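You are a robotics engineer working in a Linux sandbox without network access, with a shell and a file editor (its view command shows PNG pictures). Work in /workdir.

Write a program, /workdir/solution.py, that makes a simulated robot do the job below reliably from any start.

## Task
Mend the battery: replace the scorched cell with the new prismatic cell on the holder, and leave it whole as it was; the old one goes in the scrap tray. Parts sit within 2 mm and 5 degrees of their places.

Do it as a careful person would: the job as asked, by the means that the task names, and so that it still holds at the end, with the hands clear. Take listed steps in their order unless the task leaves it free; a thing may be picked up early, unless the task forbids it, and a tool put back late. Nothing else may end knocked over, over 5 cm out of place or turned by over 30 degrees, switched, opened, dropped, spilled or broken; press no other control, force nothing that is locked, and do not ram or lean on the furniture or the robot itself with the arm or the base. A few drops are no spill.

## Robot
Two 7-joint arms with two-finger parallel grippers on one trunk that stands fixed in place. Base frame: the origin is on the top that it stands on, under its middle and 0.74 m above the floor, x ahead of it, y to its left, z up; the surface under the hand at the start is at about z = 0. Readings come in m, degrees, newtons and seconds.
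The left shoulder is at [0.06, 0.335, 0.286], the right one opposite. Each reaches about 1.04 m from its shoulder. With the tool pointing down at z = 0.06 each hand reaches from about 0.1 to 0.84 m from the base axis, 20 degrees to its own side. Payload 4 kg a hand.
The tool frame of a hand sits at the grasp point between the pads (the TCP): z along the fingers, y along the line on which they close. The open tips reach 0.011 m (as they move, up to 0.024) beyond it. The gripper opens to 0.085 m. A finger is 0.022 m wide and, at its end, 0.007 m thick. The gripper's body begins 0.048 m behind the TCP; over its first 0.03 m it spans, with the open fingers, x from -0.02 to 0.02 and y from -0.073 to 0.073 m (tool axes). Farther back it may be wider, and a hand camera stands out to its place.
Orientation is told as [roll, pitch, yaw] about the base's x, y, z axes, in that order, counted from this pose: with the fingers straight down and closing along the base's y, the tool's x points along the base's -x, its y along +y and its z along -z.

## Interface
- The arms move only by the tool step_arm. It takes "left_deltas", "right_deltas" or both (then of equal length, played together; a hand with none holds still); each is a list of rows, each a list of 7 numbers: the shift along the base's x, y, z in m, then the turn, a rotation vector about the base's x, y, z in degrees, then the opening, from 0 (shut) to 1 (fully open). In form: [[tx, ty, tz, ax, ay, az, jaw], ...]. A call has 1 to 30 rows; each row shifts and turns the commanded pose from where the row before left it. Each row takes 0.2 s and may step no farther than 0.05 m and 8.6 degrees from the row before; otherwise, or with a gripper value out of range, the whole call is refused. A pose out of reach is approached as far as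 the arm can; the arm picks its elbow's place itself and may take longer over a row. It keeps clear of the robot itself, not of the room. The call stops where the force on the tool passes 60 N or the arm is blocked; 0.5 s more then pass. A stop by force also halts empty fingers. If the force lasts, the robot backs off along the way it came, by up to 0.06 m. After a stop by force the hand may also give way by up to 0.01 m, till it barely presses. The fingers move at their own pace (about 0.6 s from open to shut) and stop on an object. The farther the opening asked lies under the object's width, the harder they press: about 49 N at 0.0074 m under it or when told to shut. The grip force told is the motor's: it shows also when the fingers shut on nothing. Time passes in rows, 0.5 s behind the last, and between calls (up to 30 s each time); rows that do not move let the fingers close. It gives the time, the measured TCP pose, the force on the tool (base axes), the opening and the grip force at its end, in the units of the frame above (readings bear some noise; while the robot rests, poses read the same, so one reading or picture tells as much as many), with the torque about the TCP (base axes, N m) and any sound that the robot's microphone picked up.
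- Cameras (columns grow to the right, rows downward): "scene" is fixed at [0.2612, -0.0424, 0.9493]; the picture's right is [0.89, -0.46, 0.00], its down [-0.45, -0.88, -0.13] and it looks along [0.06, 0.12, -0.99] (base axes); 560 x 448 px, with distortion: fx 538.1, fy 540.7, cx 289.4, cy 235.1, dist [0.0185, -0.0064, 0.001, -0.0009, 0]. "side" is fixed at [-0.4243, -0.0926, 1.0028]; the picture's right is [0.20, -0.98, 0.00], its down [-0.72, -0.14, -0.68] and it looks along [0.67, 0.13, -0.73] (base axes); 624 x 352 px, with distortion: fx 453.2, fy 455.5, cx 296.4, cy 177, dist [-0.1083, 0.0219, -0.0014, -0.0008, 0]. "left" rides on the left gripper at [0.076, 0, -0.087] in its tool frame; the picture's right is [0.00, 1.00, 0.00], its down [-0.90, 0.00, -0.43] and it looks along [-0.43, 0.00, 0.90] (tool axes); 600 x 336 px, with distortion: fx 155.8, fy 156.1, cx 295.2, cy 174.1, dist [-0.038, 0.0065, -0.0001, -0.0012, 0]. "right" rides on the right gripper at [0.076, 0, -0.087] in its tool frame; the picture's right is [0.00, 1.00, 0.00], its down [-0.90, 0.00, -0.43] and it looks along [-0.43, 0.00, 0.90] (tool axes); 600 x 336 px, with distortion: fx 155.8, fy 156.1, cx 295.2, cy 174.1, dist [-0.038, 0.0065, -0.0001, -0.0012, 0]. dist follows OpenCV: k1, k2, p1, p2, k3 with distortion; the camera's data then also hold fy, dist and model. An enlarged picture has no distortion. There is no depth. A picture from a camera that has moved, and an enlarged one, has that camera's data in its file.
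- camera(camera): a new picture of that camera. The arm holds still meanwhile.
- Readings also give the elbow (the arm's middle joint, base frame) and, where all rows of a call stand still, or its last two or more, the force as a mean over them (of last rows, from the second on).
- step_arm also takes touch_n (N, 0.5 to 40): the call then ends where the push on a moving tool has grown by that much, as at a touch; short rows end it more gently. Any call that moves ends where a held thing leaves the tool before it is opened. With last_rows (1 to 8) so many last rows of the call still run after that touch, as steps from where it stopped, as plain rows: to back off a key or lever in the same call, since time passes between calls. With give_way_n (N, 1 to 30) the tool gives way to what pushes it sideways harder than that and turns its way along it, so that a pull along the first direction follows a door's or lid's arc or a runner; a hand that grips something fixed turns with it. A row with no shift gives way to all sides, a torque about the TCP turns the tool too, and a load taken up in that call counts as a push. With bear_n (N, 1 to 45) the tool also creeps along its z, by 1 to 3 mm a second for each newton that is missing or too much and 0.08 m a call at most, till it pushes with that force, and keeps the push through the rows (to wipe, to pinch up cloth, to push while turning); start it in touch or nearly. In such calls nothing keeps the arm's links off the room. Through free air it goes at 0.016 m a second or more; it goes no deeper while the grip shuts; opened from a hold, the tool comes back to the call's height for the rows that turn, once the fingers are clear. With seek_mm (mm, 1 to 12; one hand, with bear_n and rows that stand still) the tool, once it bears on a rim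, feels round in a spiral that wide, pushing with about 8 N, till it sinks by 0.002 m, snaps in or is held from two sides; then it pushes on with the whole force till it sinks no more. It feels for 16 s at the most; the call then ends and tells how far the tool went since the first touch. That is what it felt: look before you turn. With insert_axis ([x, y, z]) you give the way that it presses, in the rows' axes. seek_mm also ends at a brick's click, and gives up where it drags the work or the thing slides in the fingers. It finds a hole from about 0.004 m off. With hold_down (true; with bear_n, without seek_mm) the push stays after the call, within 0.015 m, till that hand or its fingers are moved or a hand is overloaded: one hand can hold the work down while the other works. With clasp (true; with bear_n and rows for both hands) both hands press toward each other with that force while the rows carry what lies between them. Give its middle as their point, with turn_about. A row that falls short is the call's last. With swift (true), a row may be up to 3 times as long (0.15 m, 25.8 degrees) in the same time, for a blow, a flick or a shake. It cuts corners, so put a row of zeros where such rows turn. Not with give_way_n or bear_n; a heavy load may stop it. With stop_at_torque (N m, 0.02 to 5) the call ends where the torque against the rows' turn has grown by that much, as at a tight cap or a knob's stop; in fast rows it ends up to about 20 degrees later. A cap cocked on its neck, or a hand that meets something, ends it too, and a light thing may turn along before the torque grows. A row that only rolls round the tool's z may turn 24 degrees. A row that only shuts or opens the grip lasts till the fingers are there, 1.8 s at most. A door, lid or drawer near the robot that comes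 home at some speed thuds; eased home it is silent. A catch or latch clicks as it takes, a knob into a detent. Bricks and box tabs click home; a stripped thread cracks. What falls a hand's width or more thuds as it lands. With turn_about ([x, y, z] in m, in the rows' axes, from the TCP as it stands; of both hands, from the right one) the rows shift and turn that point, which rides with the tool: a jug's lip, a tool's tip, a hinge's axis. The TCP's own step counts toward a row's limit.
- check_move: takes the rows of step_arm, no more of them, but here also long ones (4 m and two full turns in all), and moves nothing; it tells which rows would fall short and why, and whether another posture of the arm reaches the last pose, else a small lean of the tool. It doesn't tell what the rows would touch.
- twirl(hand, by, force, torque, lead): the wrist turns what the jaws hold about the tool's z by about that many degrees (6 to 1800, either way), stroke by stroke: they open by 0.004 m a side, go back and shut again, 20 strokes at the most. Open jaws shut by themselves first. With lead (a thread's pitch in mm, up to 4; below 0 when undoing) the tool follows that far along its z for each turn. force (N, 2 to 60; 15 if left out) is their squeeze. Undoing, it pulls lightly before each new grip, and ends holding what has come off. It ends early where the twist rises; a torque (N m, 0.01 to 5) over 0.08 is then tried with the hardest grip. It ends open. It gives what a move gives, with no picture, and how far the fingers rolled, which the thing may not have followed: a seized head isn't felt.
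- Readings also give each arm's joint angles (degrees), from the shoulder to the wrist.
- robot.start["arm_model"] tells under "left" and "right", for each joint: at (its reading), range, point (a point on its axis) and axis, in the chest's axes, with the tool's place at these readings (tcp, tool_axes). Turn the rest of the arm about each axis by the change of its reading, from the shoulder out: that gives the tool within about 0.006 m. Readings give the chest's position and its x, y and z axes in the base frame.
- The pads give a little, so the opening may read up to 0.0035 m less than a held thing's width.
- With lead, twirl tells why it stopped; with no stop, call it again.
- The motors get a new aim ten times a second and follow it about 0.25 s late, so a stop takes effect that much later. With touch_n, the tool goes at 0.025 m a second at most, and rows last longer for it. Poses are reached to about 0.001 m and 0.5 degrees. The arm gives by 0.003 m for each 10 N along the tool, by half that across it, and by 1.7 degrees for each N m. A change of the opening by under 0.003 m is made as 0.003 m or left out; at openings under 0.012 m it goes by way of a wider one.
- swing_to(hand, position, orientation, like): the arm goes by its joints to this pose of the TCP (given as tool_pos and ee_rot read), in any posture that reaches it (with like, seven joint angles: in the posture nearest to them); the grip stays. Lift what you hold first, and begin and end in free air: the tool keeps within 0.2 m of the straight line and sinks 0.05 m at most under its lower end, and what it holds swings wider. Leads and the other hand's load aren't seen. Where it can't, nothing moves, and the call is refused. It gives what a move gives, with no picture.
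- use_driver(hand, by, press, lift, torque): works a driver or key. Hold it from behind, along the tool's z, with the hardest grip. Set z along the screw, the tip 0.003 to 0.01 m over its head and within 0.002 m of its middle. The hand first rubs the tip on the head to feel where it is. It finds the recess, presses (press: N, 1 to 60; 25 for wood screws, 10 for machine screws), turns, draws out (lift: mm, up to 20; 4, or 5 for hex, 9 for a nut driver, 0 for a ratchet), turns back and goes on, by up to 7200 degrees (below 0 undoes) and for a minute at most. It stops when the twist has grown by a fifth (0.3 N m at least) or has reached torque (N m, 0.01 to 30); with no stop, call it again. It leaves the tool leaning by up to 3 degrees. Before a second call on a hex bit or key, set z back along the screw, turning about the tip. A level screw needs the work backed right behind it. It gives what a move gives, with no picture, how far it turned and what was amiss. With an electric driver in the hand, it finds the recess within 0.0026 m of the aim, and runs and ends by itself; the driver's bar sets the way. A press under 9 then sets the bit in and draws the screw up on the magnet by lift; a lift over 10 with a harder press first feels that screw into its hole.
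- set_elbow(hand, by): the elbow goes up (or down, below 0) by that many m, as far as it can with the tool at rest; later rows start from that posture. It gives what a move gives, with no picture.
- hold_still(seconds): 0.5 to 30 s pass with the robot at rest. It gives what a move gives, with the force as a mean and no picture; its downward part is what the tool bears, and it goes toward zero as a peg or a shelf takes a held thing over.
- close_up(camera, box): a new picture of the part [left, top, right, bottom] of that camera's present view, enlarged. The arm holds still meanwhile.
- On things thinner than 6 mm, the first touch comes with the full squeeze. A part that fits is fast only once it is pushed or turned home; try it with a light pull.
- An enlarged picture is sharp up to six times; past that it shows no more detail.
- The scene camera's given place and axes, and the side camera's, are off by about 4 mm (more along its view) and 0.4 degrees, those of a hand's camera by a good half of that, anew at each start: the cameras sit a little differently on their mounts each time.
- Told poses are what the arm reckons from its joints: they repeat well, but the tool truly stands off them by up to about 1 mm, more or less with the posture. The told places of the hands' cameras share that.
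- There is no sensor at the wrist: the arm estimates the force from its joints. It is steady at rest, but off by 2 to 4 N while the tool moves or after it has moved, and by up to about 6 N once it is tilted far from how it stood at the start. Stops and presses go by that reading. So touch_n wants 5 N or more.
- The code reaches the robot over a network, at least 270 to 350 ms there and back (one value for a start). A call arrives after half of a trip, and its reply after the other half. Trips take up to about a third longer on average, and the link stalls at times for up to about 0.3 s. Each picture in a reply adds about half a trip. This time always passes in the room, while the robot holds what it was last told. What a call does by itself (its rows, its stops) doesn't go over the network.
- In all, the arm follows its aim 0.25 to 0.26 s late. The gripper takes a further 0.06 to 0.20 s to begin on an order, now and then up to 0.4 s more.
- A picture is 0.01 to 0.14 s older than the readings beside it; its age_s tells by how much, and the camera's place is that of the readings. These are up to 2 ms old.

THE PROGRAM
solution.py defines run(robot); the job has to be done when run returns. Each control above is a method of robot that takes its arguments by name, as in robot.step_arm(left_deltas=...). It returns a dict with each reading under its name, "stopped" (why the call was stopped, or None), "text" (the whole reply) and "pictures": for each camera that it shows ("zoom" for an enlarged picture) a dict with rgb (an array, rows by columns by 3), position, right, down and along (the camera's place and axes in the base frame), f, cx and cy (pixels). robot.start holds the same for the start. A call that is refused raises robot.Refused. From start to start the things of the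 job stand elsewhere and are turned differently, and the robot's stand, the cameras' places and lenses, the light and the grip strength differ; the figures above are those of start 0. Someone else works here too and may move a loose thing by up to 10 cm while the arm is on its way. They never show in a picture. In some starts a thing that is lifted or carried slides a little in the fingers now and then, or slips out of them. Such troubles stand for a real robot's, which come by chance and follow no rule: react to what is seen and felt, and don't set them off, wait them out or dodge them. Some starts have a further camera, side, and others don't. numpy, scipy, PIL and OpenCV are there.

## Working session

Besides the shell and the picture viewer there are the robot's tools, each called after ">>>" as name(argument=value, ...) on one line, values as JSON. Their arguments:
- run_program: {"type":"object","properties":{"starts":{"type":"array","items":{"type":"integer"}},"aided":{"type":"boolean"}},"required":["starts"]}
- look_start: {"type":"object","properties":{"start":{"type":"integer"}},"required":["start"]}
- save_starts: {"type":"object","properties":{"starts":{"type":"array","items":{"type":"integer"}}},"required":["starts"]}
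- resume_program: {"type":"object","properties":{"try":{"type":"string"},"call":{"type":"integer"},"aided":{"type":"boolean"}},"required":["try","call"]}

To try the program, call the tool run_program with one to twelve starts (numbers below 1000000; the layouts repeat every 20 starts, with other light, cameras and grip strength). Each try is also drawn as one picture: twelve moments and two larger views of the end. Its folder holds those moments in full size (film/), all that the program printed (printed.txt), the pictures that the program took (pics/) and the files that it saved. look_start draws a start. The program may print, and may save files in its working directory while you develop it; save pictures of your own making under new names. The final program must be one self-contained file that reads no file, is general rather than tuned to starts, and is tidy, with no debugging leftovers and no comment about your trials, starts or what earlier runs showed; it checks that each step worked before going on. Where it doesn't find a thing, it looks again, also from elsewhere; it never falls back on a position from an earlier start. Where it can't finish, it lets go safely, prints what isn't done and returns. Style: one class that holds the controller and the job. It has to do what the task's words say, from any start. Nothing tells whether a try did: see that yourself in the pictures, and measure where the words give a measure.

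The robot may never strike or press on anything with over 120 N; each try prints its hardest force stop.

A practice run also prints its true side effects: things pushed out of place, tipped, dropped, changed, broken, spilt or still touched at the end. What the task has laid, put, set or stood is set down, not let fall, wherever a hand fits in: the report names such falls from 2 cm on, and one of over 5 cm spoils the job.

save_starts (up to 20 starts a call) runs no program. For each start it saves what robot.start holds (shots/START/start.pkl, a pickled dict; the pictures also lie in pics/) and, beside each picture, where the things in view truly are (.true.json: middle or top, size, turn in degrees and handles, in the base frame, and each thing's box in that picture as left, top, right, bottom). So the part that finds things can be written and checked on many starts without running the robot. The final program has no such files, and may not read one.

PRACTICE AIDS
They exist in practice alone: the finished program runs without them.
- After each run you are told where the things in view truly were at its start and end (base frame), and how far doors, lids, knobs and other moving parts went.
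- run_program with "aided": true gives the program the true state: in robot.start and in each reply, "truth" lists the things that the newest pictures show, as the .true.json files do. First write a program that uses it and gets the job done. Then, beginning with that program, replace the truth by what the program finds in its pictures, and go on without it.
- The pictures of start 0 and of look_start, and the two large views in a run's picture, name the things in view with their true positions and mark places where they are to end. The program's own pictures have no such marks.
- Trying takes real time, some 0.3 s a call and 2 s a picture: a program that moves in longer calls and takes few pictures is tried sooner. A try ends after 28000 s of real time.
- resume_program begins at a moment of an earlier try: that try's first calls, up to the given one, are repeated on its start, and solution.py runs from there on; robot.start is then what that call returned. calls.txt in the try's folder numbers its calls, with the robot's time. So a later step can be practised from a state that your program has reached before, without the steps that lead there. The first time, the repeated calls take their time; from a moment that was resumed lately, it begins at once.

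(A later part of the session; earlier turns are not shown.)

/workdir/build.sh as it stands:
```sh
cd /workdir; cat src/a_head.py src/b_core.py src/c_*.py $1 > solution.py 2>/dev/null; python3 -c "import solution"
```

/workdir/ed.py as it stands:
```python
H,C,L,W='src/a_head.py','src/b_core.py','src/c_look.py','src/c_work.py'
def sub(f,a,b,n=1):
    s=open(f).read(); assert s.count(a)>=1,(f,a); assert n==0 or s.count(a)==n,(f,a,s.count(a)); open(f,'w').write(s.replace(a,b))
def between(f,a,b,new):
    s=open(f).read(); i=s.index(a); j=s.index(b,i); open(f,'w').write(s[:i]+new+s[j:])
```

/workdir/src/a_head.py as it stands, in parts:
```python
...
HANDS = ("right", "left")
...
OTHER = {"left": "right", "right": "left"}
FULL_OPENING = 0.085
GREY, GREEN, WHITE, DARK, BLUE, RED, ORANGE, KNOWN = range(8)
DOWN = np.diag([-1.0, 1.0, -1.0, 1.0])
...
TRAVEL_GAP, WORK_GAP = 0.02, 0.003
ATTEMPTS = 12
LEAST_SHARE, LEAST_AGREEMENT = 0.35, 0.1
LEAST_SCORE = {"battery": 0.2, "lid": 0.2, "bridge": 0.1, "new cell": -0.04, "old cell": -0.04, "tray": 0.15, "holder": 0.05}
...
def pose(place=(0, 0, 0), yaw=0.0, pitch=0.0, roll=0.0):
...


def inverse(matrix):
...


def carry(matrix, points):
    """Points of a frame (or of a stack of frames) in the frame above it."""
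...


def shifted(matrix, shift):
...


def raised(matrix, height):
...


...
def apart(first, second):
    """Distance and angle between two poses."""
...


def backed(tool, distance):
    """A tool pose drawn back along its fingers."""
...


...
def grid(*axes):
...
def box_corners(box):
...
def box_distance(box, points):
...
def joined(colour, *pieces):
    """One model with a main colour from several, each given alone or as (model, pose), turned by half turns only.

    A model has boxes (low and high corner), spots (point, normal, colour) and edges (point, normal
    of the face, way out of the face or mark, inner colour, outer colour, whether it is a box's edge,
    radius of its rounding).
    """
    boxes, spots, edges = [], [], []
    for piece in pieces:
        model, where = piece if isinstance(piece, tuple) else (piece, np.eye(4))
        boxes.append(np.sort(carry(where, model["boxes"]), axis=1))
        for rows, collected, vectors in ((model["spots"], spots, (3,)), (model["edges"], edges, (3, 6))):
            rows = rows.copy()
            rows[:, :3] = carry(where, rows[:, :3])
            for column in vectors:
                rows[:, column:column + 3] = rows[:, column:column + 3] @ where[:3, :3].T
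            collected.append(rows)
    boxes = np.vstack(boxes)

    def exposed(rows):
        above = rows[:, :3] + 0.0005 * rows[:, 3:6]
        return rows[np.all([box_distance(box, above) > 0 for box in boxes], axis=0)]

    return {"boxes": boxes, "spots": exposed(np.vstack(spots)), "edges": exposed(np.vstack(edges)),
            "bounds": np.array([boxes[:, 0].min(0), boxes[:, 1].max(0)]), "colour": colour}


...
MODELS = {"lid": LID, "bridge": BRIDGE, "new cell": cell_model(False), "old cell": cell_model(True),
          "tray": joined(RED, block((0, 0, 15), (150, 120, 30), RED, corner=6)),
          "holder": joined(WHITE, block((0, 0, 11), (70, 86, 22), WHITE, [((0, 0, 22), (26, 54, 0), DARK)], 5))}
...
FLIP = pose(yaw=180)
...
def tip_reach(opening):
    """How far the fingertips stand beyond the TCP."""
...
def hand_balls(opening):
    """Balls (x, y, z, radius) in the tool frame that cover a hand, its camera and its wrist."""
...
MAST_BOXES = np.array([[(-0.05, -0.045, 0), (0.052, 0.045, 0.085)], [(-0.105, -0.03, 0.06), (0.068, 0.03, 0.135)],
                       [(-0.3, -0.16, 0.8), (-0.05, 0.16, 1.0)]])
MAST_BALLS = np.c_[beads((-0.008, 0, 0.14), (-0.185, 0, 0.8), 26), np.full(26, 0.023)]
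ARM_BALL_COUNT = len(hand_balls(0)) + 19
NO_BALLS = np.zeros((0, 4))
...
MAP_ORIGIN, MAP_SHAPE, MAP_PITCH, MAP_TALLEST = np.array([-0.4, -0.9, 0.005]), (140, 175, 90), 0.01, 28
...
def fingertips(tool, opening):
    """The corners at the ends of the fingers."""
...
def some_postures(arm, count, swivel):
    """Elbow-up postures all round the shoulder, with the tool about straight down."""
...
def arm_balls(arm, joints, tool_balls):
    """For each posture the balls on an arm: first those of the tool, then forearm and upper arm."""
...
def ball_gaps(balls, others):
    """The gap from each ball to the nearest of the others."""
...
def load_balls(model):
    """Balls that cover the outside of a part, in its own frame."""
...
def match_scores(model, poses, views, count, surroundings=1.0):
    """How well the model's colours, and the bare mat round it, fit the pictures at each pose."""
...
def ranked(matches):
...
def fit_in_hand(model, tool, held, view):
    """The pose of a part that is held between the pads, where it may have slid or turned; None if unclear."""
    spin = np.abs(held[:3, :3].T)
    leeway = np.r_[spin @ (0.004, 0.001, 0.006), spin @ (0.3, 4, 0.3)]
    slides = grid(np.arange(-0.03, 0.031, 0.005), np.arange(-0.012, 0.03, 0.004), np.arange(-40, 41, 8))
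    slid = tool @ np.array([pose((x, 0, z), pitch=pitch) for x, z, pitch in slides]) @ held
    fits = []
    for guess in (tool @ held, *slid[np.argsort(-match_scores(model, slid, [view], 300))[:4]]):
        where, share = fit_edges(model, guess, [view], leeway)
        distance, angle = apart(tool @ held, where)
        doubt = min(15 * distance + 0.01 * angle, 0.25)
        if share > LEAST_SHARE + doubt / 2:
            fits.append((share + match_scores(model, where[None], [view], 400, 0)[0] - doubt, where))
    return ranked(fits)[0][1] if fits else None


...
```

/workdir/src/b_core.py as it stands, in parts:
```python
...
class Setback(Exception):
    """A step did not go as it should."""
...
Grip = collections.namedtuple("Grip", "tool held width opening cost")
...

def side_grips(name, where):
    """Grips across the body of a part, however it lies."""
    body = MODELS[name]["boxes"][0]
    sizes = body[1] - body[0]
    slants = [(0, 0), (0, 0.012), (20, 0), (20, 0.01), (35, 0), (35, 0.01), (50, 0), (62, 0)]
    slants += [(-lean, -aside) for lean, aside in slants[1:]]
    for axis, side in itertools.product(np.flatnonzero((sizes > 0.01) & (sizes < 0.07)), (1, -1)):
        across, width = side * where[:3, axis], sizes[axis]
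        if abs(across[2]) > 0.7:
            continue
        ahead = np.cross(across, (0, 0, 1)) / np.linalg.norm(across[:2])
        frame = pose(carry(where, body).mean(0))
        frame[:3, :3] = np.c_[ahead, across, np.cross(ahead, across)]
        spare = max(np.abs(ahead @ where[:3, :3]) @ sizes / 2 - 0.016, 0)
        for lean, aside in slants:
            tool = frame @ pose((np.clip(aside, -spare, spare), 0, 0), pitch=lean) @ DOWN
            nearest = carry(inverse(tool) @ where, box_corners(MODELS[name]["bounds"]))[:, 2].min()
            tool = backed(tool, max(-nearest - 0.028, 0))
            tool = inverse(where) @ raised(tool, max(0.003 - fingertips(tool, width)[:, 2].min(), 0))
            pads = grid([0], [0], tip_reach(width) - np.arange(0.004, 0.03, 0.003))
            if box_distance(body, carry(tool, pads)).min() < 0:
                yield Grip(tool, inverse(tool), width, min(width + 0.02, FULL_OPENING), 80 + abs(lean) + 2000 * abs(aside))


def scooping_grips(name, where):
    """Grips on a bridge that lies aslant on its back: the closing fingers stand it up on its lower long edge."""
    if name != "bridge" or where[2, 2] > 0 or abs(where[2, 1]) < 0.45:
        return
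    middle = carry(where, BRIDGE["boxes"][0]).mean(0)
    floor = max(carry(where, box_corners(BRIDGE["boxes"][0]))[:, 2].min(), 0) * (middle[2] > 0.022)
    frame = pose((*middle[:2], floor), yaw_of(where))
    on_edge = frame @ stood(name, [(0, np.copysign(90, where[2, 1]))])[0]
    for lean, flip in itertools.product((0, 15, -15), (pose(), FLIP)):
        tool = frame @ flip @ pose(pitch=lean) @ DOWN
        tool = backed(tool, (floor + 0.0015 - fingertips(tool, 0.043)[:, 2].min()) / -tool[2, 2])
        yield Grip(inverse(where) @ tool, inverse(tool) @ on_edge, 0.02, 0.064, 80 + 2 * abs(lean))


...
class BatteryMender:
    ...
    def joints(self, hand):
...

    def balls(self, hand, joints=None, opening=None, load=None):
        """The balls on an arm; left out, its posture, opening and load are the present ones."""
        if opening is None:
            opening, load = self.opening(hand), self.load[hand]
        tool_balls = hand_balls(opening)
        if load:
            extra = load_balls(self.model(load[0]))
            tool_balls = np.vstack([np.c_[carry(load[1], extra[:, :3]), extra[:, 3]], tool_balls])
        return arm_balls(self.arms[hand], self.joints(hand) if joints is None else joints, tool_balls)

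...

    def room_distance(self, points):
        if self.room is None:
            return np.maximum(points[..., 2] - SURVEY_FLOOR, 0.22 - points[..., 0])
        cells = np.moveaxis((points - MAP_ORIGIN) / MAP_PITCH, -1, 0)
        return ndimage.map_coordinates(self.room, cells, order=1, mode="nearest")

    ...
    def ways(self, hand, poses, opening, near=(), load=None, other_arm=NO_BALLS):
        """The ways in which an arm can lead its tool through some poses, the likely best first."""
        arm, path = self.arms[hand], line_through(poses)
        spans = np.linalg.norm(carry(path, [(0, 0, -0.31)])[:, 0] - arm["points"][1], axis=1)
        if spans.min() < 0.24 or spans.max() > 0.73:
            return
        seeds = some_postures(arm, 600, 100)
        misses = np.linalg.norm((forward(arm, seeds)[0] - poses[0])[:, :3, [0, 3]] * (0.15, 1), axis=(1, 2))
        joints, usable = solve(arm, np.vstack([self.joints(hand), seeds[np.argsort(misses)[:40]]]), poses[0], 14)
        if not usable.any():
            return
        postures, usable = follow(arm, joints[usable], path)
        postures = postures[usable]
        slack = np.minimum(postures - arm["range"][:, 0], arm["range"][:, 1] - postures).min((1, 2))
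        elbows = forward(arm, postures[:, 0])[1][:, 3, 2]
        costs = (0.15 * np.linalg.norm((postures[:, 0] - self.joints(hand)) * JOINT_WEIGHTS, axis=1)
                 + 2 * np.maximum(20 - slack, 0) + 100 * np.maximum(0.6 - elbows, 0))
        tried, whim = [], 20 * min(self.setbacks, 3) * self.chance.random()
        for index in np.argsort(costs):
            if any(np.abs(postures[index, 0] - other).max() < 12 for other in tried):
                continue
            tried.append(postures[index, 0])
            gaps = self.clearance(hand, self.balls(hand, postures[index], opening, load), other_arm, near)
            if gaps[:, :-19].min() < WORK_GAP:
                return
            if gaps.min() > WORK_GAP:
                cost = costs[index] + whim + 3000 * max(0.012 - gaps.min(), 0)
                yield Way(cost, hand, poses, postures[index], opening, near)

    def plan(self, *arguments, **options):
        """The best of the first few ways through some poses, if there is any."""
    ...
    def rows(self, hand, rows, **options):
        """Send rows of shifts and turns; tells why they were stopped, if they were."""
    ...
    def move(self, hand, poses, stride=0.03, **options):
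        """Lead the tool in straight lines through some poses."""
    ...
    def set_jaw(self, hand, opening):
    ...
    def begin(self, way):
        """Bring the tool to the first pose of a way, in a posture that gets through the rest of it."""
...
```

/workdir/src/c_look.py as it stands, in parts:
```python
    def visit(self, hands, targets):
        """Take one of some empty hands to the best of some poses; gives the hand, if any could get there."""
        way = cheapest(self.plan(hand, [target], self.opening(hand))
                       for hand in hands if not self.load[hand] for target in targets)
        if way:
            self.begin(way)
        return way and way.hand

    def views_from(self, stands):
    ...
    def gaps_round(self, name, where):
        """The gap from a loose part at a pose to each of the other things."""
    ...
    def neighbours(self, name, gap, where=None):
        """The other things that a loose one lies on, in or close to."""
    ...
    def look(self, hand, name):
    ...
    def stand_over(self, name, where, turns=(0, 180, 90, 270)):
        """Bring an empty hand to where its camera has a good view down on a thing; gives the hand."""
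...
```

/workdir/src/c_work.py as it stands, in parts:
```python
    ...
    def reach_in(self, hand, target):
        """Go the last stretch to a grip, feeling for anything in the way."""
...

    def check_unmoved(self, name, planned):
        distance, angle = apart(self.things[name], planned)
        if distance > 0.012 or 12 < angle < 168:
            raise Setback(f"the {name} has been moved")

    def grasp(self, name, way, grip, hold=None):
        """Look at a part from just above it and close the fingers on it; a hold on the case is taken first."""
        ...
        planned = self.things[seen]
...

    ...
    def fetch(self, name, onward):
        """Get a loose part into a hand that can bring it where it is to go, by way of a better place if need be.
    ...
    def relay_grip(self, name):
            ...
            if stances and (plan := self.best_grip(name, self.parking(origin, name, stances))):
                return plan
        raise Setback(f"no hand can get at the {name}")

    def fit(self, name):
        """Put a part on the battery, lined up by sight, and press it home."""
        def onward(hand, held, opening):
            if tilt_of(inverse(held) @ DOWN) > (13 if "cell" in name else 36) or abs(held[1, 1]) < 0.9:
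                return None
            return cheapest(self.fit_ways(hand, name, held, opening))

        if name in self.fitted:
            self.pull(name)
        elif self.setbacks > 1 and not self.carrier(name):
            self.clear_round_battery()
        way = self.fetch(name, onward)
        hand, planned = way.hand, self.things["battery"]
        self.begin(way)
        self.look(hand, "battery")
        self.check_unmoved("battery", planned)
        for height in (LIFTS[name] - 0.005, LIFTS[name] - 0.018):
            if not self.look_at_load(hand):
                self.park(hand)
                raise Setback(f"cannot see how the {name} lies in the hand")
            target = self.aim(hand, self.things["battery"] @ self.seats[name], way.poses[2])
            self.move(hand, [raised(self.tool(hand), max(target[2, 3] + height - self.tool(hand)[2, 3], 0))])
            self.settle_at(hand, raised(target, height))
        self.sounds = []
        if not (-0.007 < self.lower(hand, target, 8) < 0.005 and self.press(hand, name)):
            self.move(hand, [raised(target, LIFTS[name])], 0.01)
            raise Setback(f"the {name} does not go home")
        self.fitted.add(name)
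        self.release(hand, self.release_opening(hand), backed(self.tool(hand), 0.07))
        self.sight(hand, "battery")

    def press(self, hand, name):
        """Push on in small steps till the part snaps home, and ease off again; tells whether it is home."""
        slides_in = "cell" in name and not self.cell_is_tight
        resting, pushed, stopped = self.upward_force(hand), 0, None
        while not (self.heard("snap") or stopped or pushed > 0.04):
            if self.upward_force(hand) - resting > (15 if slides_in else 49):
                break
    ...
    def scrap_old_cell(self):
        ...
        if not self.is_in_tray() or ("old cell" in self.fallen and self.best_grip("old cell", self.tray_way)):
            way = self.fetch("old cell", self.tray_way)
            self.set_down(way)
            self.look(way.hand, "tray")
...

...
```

View /workdir/v/a.png

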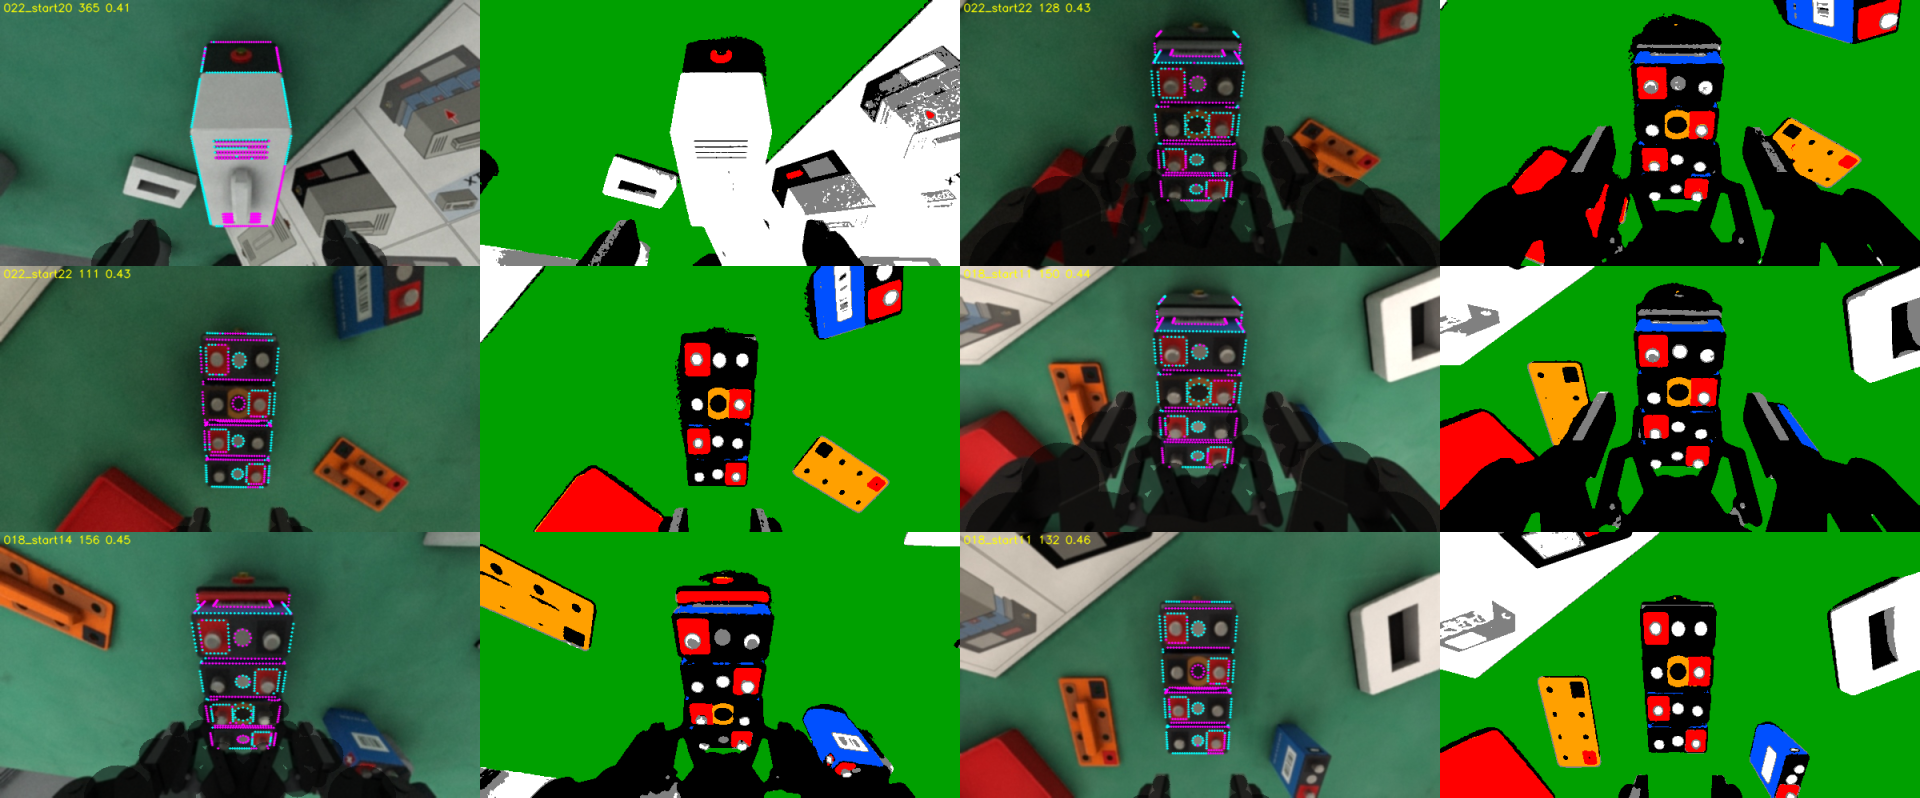

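```bash
cd /workdir && python3 - <<'E'
from ed import *
between(H,'    def exposed(rows):','    return {"boxes": boxes, "spots": exposed','''    def outside(points):
        return np.all([box_distance(box, points) > 0 for box in boxes], axis=0)

    spots, edges = np.vstack(spots), np.vstack(edges)
    spots, edges = (rows[outside(rows[:, :3] + 0.0005 * rows[:, 3:6])] for rows in (spots, edges))
    in_shadow = (edges[:, 9] == DARK) & (edges[:, 11] > 0) & (edges[:, 5] > 0)
    edges = edges[~in_shadow | outside(edges[:, :3] + 0.006 * edges[:, 6:9] - 0.001 * edges[:, 3:6])]
''')
sub(H,'''"spots": exposed(np.vstack(spots)), "edges": exposed(np.vstack(edges)),
            "bounds": np.array([boxes[:, 0].min(0), boxes[:, 1].max(0)]), "colour": colour}''','''"spots": spots, "edges": edges, "colour": colour,
            "bounds": np.array([boxes[:, 0].min(0), boxes[:, 1].max(0)])}''')
sub(H,'fits.append((share + match_scores(model, where[None], [view], 400, 0)[0] - doubt, where))','fits.append((share + match_scores(model, where[None], [view], 400)[0] - doubt, where))')
sub(H,'LEAST_SHARE, LEAST_AGREEMENT = 0.35, 0.1','LEAST_SHARE, LEAST_AGREEMENT = 0.32, 0.1')
# grips
between(C,'def side_grips(','def scooping_grips(','''def side_grips(name, where):
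    """Grips across the body of a part, however it lies: at its middle or near an end, deep or by the fingertips."""
    body = MODELS[name]["boxes"][0]
    sizes, corners = body[1] - body[0], carry(where, box_corners(MODELS[name]["bounds"]))
    for axis, side in itertools.product(np.flatnonzero((sizes > 0.01) & (sizes < 0.07)), (1, -1)):
        across, width = side * where[:3, axis], sizes[axis]
        if abs(across[2]) > 0.7:
            continue
        ahead = np.cross(across, (0, 0, 1)) / np.linalg.norm(across[:2])
        ends = np.diag(sizes / 2 - 0.014)[(sizes > 0.04) & (np.arange(3) != axis)]
        for offset, lean in itertools.product((np.zeros(3), *ends, *-ends), (0, 20, -20, 35, -35, 50, -50, 62, -62)):
            frame = pose(carry(where, body + offset).mean(0))
            frame[:3, :3] = np.c_[ahead, across, np.cross(ahead, across)]
            deep = frame @ pose(pitch=lean) @ DOWN
            deep = backed(deep, max(-carry(inverse(deep), corners)[:, 2].min() - 0.028, 0))
            deep = raised(deep, max(0.003 - fingertips(deep, width)[:, 2].min(), 0))
            depths = np.arange(0.004, 0.05, 0.002)
            depths = depths[box_distance(body, carry(inverse(where) @ deep, grid([0], [0], tip_reach(width) - depths))) < 0]
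            for back in [0] * len(depths[:1]) + [depth - 0.015 for depth in depths[-1:] if depth > 0.021]:
                tool, cost = inverse(where) @ backed(deep, back), 80 + abs(lean) + 800 * (np.linalg.norm(offset) + back)
                yield Grip(tool, inverse(tool), width, min(width + 0.016, FULL_OPENING), cost)


''')
between(C,'    def balls(self','    def room_distance(','''    def tool_balls(self, opening, load):
        """The balls on a load, if any, and on a hand, in the tool frame."""
        if not load:
            return hand_balls(opening)
        extra = load_balls(self.model(load[0]))
        return np.vstack([np.c_[carry(load[1], extra[:, :3]), extra[:, 3]], hand_balls(opening)])

    def balls(self, hand, joints=None, opening=None, load=None):
        """The balls on an arm; left out, its posture, opening and load are the present ones."""
        if opening is None:
            opening, load = self.opening(hand), self.load[hand]
        return arm_balls(self.arms[hand], self.joints(hand) if joints is None else joints, self.tool_balls(opening, load))

    def gaps_to_things(self, centres, radii, near, on_robot):
        """For balls, of which the last so many are on the robot and the rest on a load, the gaps to all but the arms.

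        What is named in near may be all but touched by the robot, and met by the load.
        """
        leeway = np.where(np.arange(centres.shape[1])[::-1] < on_robot, 0.004, 1.0)
        gaps = np.minimum(centres[..., 2] + leeway * bool(near), self.room_distance(centres))
        for box in MAST_BOXES:
            gaps = np.minimum(gaps, box_distance(box, centres) - 0.004)
        for name, where in self.things.items():
            local, model = carry(inverse(where), centres), self.model(name)
            distances = box_distance(model["bounds"], local)
            close = distances < radii + 0.03
            solids = model.get("solids", model["boxes"])
            distances[close] = np.min([box_distance(box, local[close]) for box in solids], axis=0)
            gaps = np.minimum(gaps, distances + leeway * (name in near))
        return gaps - radii

    def clearance(self, hand, balls, other_arm, near=()):
        """For each posture and ball of an arm its gap to the room, the things and the robot."""
        gaps = self.gaps_to_things(balls[..., :3], balls[..., 3], near, HAND_BALL_COUNT + LINK_BALL_COUNT)
        gaps = np.minimum(gaps, ball_gaps(balls, np.vstack([MAST_BALLS, self.arms[OTHER[hand]]["foot"], other_arm])) - 0.004)
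        wrist = slice(2 - LINK_BALL_COUNT)
        gaps[:, wrist] = np.minimum(gaps[:, wrist], ball_gaps(balls[:, wrist], self.arms[hand]["foot"]) - 0.004)
        return gaps

''')
sub(H,'ARM_BALL_COUNT = len(hand_balls(0)) + 19','HAND_BALL_COUNT, LINK_BALL_COUNT = len(hand_balls(0)), 19')
sub(C,'''        seeds = some_postures(arm, 600, 100)
''','''        balls = self.tool_balls(opening, load)
        if self.gaps_to_things(carry(path, balls[:, :3]), balls[:, 3], near, HAND_BALL_COUNT).min() < WORK_GAP:
            return
        seeds = some_postures(arm, 600, 100)
''')
sub(C,'gaps[:, :-19].min()','gaps[:, :-LINK_BALL_COUNT].min()')
sub(W,'''                return plan
        raise Setback(f"no hand can get at the {name}")
''','''                return plan
        self.push_clear(name)
        raise Setback(f"no hand could get at the {name} where it lay")

    def room_round(self, name, where):
        """How far a loose part at a pose would be from all else."""
        cells = (carry(where, box_corners(MODELS[name]["bounds"]))[:, :2] - MAP_ORIGIN[:2]) / MAP_PITCH
        return min(*self.gaps_round(name, where).values(), *ndimage.map_coordinates(self.elbow_room, cells.T, order=1))

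    def push_ways(self, name):
        """Ways for shut fingers to push a part along the bench to where there is more room, the roomiest first."""
        where, body, pushes = self.things[name], MODELS[name]["boxes"][0], []
        corners, room = carry(where, box_corners(body)), self.room_round(name, where)
        floor = corners[:, 2].min() * (corners[:, 2].min() > 0.012)
        for yaw, length in itertools.product(range(0, 360, 15), (0.05, 0.09, 0.13)):
            rooms = [self.room_round(name, shifted(where, pose(yaw=yaw)[:3, 0] * run)) for run in np.arange(length, 0, -0.02)]
            if min(rooms) > min(room, 0.01) - 0.004 and rooms[0] > room + 0.01:
                pushes.append((min(rooms[0], 0.06) - 0.1 * length + 0.005 * self.setbacks * self.chance.random(), yaw, length))
        for (_, yaw, length), aside in itertools.product(ranked(pushes), (0, 0.012, -0.012)):
            line = pose((*corners.mean(0)[:2], floor), yaw) @ pose((0, aside, 0))
            trail = grid(np.arange(-0.09, 0, 0.002), [0], [0.004, 0.015, 0.03, 0.045])
            behind = trail[box_distance(body, carry(inverse(where) @ line, trail)) < 0.022, 0].min(initial=0)
            for turn, lean, hand in itertools.product((90, -90, 0, 180), (0, 25, -25), HANDS):
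                start = line @ pose((behind, 0, 0), turn, lean) @ DOWN
                start = backed(start, (floor + 0.003 - fingertips(start, 0)[:, 2].min()) / -start[2, 2])
                end = shifted(start, (length + 0.012) * line[:3, 0])
                if self.plan(hand, [raised(start, 0.1), start], 0, (name, *self.neighbours(name, 0.03))):
                    near, lying = ("bench", *self.neighbours(name, 0.03)), self.things.pop(name)
                    way = self.plan(hand, [raised(start, 0.1), start, end, raised(end, 0.1)], 0, near)
                    self.things[name] = lying
                    if way:
                        yield way

    def push_clear(self, name):
        """Push a part that can't be gripped out into the open; it then has to be found again."""
        way = next(self.push_ways(name), None)
        if not way:
            return
        above, start, end, _ = way.poses
        self.set_jaw(way.hand, 0)
        self.begin(way._replace(poses=[above, start], postures=way.postures[:6], near=tuple(self.things)))
        self.reach_in(way.hand, start)
        self.last_seen[name] = shifted(self.things.pop(name), (end - start)[:3, 3])
        self.move(way.hand, [end], 0.005, touch_n=10)
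        self.move(way.hand, [shifted(self.tool(way.hand), 0.1 * (start - end)[:3, 3] + (0, 0, 0.1))], 0.015)
''')
between(W,'    def check_unmoved(','    def grasp(','''    def check_unmoved(self, name, planned):
        distance, angle = min((apart(self.things[name] @ turn, planned) for turn in (pose(), FLIP)), key=lambda gap: gap[1])
        if distance > 0.012 or angle > 12:
            raise Setback(f"the {name} has been moved")

''')
sub(W,'''        self.begin(way)
        if "tray" in way.near:
''','''        self.begin(way)
        if "tray" in way.near and not self.setbacks:
''')
sub(W,'''            way = self.fetch("old cell", self.tray_way)
''','''            if self.setbacks and (hand := self.stand_over("tray", self.things["tray"])):
                self.look(hand, "tray")
            way = self.fetch("old cell", self.tray_way)
''')
E
sh build.sh; export OMP_NUM_THREADS=1; (timeout 550 python3 t.py load > o1.txt 2>&1; timeout 400 python3 dryfall.py bridge 1 11 12 >> o1.txt 2>&1 ) & timeout 550 python3 t.py look > o2.txt 2>&1; wait; cut -c1-200 o1.txt; tail -6 o2.txt
```

```text
021_start18 19 bridge [0.86, 0.87, 0.53, 0.65, 0.17] sc 0.54 err [-0.11 -1.56  3.53  0.    0.98] | guess [ 0.2  -1.7   0.21  0.    1.  ] | old [-0.01 -0.97  1.45  0.    0.96]
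022_start20 283 lid [0.71, 0.49, 0.46, 0.48, 0.43] sc 0.29 err [-1.43 -1.37  0.94  0.    2.99] | guess [-1.1  -1.16  1.07  0.    3.  ] | old [-1.44 -1.37  0.94  0.    2.99]
022_start20 328 lid [0.36, 0.16, 0.19, 0.22, 0.17] sc 0.34 err [ 0.78  0.35 -0.1   0.   -0.34] | guess [ 0.52  0.45 -1.21  0.    0.  ] | old [ 0.75  0.37 -0.11  0.   -0.31]
022_start23 164 old cell [0.41, 0.48, 0.48, 0.2, 0.45] sc 0.43 err [-12.72  11.23 -24.73  -0.25 -23.42] | guess [-12.45  11.44 -24.38  -0.28 -23.56] | old [-18.05  17.78  -1.57  -0.19  -8.56]
022_start23 250 old cell [0.54, 0.45, 0.62, 0.6, 0.44] sc 0.43 err [-12.75  21.53  -7.28  -0.02 -39.46] | guess [-12.86  21.38  -8.34  -0.01 -39.66] | old [-0.78  0.85  0.75  0.   -0.36]
022_start33 239 new cell [0.93, 0.93, 0.88, 0.88, 0.85] sc 0.77 err [ 4.12  5.19 -0.88  0.    9.66] | guess [ 1.52  2.4  -0.1   0.    9.79] | old [ 4.36  5.38 -1.81  0.    9.76]
lid 42 rms [0.64 0.66 0.67 0.32 0.58] share [0.36 0.57 0.77] score [0.29 0.57 0.59]
bridge 47 rms [0.56 0.56 0.96 0.39 0.56] share [0.79 0.83 0.9 ] score [0.43 0.48 0.53]
old cell 15 rms [ 4.71  6.28  6.76  0.28 11.89] share [0.48 0.61 0.68] score [0.43 0.45 0.53]
new cell 51 rms [0.92 1.09 1.08 0.35 1.55] share [0.55 0.7  0.79] score [0.52 0.6  0.64]
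FAIL 11 bridge 1 11 at 0.53 -0.13 ('battery',) 2s cpu  | ['Setback: no hand could get at the bridge where it lay']
battery 155 rms [0.74 0.66 0.62 0.48 0.  ] share [0.4  0.57 0.67] score [0.27 0.32 0.45]
lid 28 rms [0.9  2.45 0.99 0.28 0.99] share [0.57 0.6  0.74] score [0.32 0.59 0.74]
bridge 33 rms [0.56 0.69 0.62 0.39 0.45] share [0.86 0.92 0.98] score [0.68 0.69 0.71]
tray 30 rms [0.95 1.11 1.63 0.32 0.  ] share [0.68 0.81 0.98] score [0.18 0.53 0.67]
old cell 12 rms [0.57 0.56 1.42 0.42 0.71] share [0.63 0.65 0.77] score [0.43 0.48 0.54]
new cell 34 rms [0.85 0.82 0.92 0.34 0.  ] share [0.59 0.73 0.86] score [0.61 0.63 0.66]
```

```bash
cd /workdir && ls && wc -l src/*.py solution.py && cat build.sh && cat src/x_log.py && cat src/x_drop.py
```

```text
build.sh
devlib.py
dry.py
dryfall.py
dv.py
e.py
ed.py
grid.py
kin.py
lk.py
log.txt
mkmaps.py
mock.py
mont.py
o1.txt
o2.txt
old
pics
runs
shots
sm.sh
solution.py
src
start0
t.py
t2.py
v
   706 src/a_head.py
   415 src/b_core.py
   227 src/c_look.py
   541 src/c_work.py
    28 src/x_drop.py
    81 src/x_log.py
    19 src/x_res18.py
    32 src/x_res18b.py
  1889 solution.py
  3938 total
cd /workdir; cat src/a_head.py src/b_core.py src/c_*.py $1 > solution.py 2>/dev/null; python3 -c "import solution"


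# ---- dev logging
import pickle, traceback, os, builtins
BIG = ("room", "bench", "elbow_room")
np.set_printoptions(precision=1, suppress=True, linewidth=200)
_fit = fit_edges
SH = []
LOG = open("log.txt", "w")
def fit_edges(*a, **k):
    r = _fit(*a, **k); SH.append(round(float(r[1]), 2)); return r
def print(*a):
    builtins.print(*a, file=LOG, flush=True); "Setback" in str(a[0]) or builtins.print(" ".join(map(str, a))[:90])

class Logged(BatteryMender):
    n = 0
    def say(s, *a): builtins.print("[%d %.0fs]" % (s.n, s.state["clock"]), *a, file=LOG, flush=True)
    def call(s, control, **k):
        s.n += 1
        r = super().call(control, **k)
        hd = [l for l in s.state["text"].splitlines() if l.startswith("heard")]
        if (r and "as much as was asked" not in r) or hd: s.say("   ", control, "STOPPED:" if r else "", (r or "")[:110], hd)
        return r
    def close_up(s, *a, **k):
        s.lastview = super().close_up(*a, **k); return s.lastview
    def dump(s, kind, name, **k):
        v = dict(s.lastview); v["smooth"] = cv2.imencode(".jpg", v["smooth"].round().astype(np.uint8), [1, 97])[1]; del v["labels"]
        v["cover"] = cv2.imencode(".png", (v["cover"] * 5000).astype(np.uint16))[1]
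        with open("looks.pkl", "ab") as f:
            pickle.dump(dict(k, kind=kind, name=name, n=s.n, view=v, fitted=set(s.fitted), pocket=s.pocket, seats=dict(s.seats), things=dict(s.things), truth=s.state.get("truth")), f)
    def err(s, name, T):
        best = None
        for t in s.state.get("truth") or []:
            if "centre" not in t or {"battery": "case", "new cell": "prismatic", "old cell": "scorched"}.get(name, name) not in t["name"] or (name == "battery" and "lid" in t["name"]): continue
            c = carry(T, (CASE if name == "battery" else MODELS[name])["bounds"]).mean(0); d = (c - t["centre"]) * 1000
            sym = 180 if name in ("lid", "tray") or (name == "battery" and "lid" in s.fitted) else 360
            if best is None or np.linalg.norm(d) < best[0]:
                dy = (yaw_of(T) - t["yaw"] + sym / 2) % sym - sym / 2
                best = np.linalg.norm(d), "d%s yaw%.1f tilt%.1f/%.1f%s" % (d, dy, tilt_of(T), t.get("tilt", 0), " BAD" if np.linalg.norm(d[:2]) > 3.5 or abs(dy) > 2.5 and tilt_of(T) < 20 or abs(tilt_of(T) - t.get("tilt", 0)) > 5 else "")
    def measure(s, name, guess, view, lean):
        SH.clear(); r = super().measure(name, guess, view, lean); s.dump("look", name, guess=guess, lean=lean, result=r)
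        s.say("look", name, SH, "lean" * lean, "NONE " + str(s.err(name, guess)) if r is None else "moved %.1f %s" % (1000 * apart(guess, r)[0], s.err(name, r)))
        return r
    def look_at_load(s, h):
        SH.clear(); name, before = s.load[h]
        r = super().look_at_load(h); s.dump("load", name, tool=s.tool(h), held=before, result=s.load[h][1])
        s.say("load", h, name, SH, "" if r else "NONE", "slid", 1000 * (s.load[h][1] - before)[:3, 3], turn_between(before, s.load[h][1]), s.err(name, s.tool(h) @ s.load[h][1]))
        return r
    def close_on(s, h, name, w):
        try: super().close_on(h, name, w)
        finally: s.say("close", h, name, "%.1f" % (1000 * s.opening(h)), "lean %.0f" % tilt_of(s.tool(h) @ DOWN), np.array(s.state[h + "_force"]), s.state[h + "_finger_force"])
    def rows(s, h, rows, **k):
        try: return super().rows(h, rows, **k)
        finally:
            if len(rows) < 9 and np.abs(np.array(rows)[:, :2]).max() == 0 and s.load[h]:
                s.say("    z", h, "%.1f" % (1000 * s.tool(h)[2, 3]), np.array(s.state[h + "_force"]), np.array(s.state[OTHER[h] + "_force"]))
    def lower(s, h, t, f):
        r = super().lower(h, t, f); s.say("lower", h, s.load[h][0], "%.1f" % (1000 * r), 1000 * (s.tool(h) - t)[:2, 3], np.array(s.state[h + "_force"]), "at %.2f %.2f" % tuple(t[:2, 3])); return r
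    def attempt(s, step, *a):
        s.say("==", step.__name__, *a, {k: "%.3f %.3f %.0f" % (*v[:2, 3], yaw_of(v)) for k, v in s.things.items()} if step.__name__ == "take_off" and a == ("lid",) else "", s.pocket if step.__name__ == "scrap_old_cell" else "")
        return super().attempt(step, *a)
    def find_again(s, name, *a):
        try: super().find_again(name, *a)
        finally: s.say("find_again", name, "on seat" if name in s.fitted else name in s.things and (s.things[name][:3, 3] * 1000, round(tilt_of(s.things[name])), s.neighbours(name, 0.02), s.err(name, s.things[name])),
                       "TRUE", [(t["centre"], t["yaw"], t.get("tilt", 0)) for t in s.state.get("truth") or [] if "centre" in t and {"new cell": "prismatic", "old cell": "scorched"}.get(name, name) in t["name"]])
    def recover(s):
        if s.room is not None:
            if not os.path.exists("big.pkl"):
                pickle.dump({k: getattr(s, k) for k in BIG}, open("big.pkl", "wb"))
            with open("states.pkl", "ab") as f:
                pickle.dump({k: v for k, v in vars(s).items() if k not in BIG + ("robot", "state", "lastview", "models", "waypoints", "arms", "lenses")} | {"n": s.n, "state": {k: v for k, v in s.state.items() if k not in ("pictures", "arm_model")}}, f)
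        super().recover()
    def nudge_plan(s, *a):
        r = super().nudge_plan(*a); s.say("nudge", r[0] if r[0] is None else r[0] * (1000, 1000, 1)); return r

def run(robot):
    m = Logged(robot)
    pickle.dump(dict(robot.start), open("start.pkl", "wb"))
    try: m.mend()
    except Exception: builtins.print(traceback.format_exc()); builtins.print(traceback.format_exc(), file=LOG, flush=True)

class Dropper(Logged):
    """practice only: lets go of the load now and then, to test the recovery"""
    rate, left = 1 / 45, 4
    def due(s, h, seconds):
        if not hasattr(s, "dice"): s.dice = np.random.default_rng(int(1e4 * sum(s.robot.start["right_tool_pos"]) + s.robot.start["pictures"]["scene"]["rgb"].sum()) % 2**31)
        return s.load[h] and s.load[h][0] not in s.fitted and s.left > 0 and s.setbacks < 4 and s.dice.random() < seconds * s.rate
    def drop(s, h):
        s.left -= 1; name = s.load[h][0]
        s.say("DROP", name, "from", (s.tool(h) @ s.load[h][1])[:3, 3] * 1000)
        s.set_jaw(h, 0); s.check_load(h)
    def rows(s, h, rows, **k):
        if not k and len(rows) > 3 and np.abs(np.array(rows)[:, :3]).max() > 0.004 and s.due(h, 0.2 * len(rows)):
            n = s.dice.integers(1, min(len(rows), 26)); wide = min(s.opening(h) / FULL_OPENING + 0.3, 1)
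            R = [[*map(float, r), 0.0] for r in rows[:n]] + [[*map(float, r), wide] for r in rows[n:n + 2]] + [[0] * 6 + [wide]] * 2
            s.call("step_arm", **{h + "_deltas": R}); s.drop(h); return None
        return super().rows(h, rows, **k)
    def call(s, control, **k):
        r = super().call(control, **k)
        if control == "swing_to" and not r and s.due(k["hand"], 1.5):
            s.set_jaw(k["hand"], s.opening(k["hand"]) + 0.025); s.drop(k["hand"])
        return r
Logged_ = Logged
def run(robot):
    m = Dropper(robot)
    pickle.dump(dict(robot.start), open("start.pkl", "wb"))
    try: m.mend()
    except Exception: builtins.print(traceback.format_exc()); builtins.print(traceback.format_exc(), file=LOG, flush=True)
```

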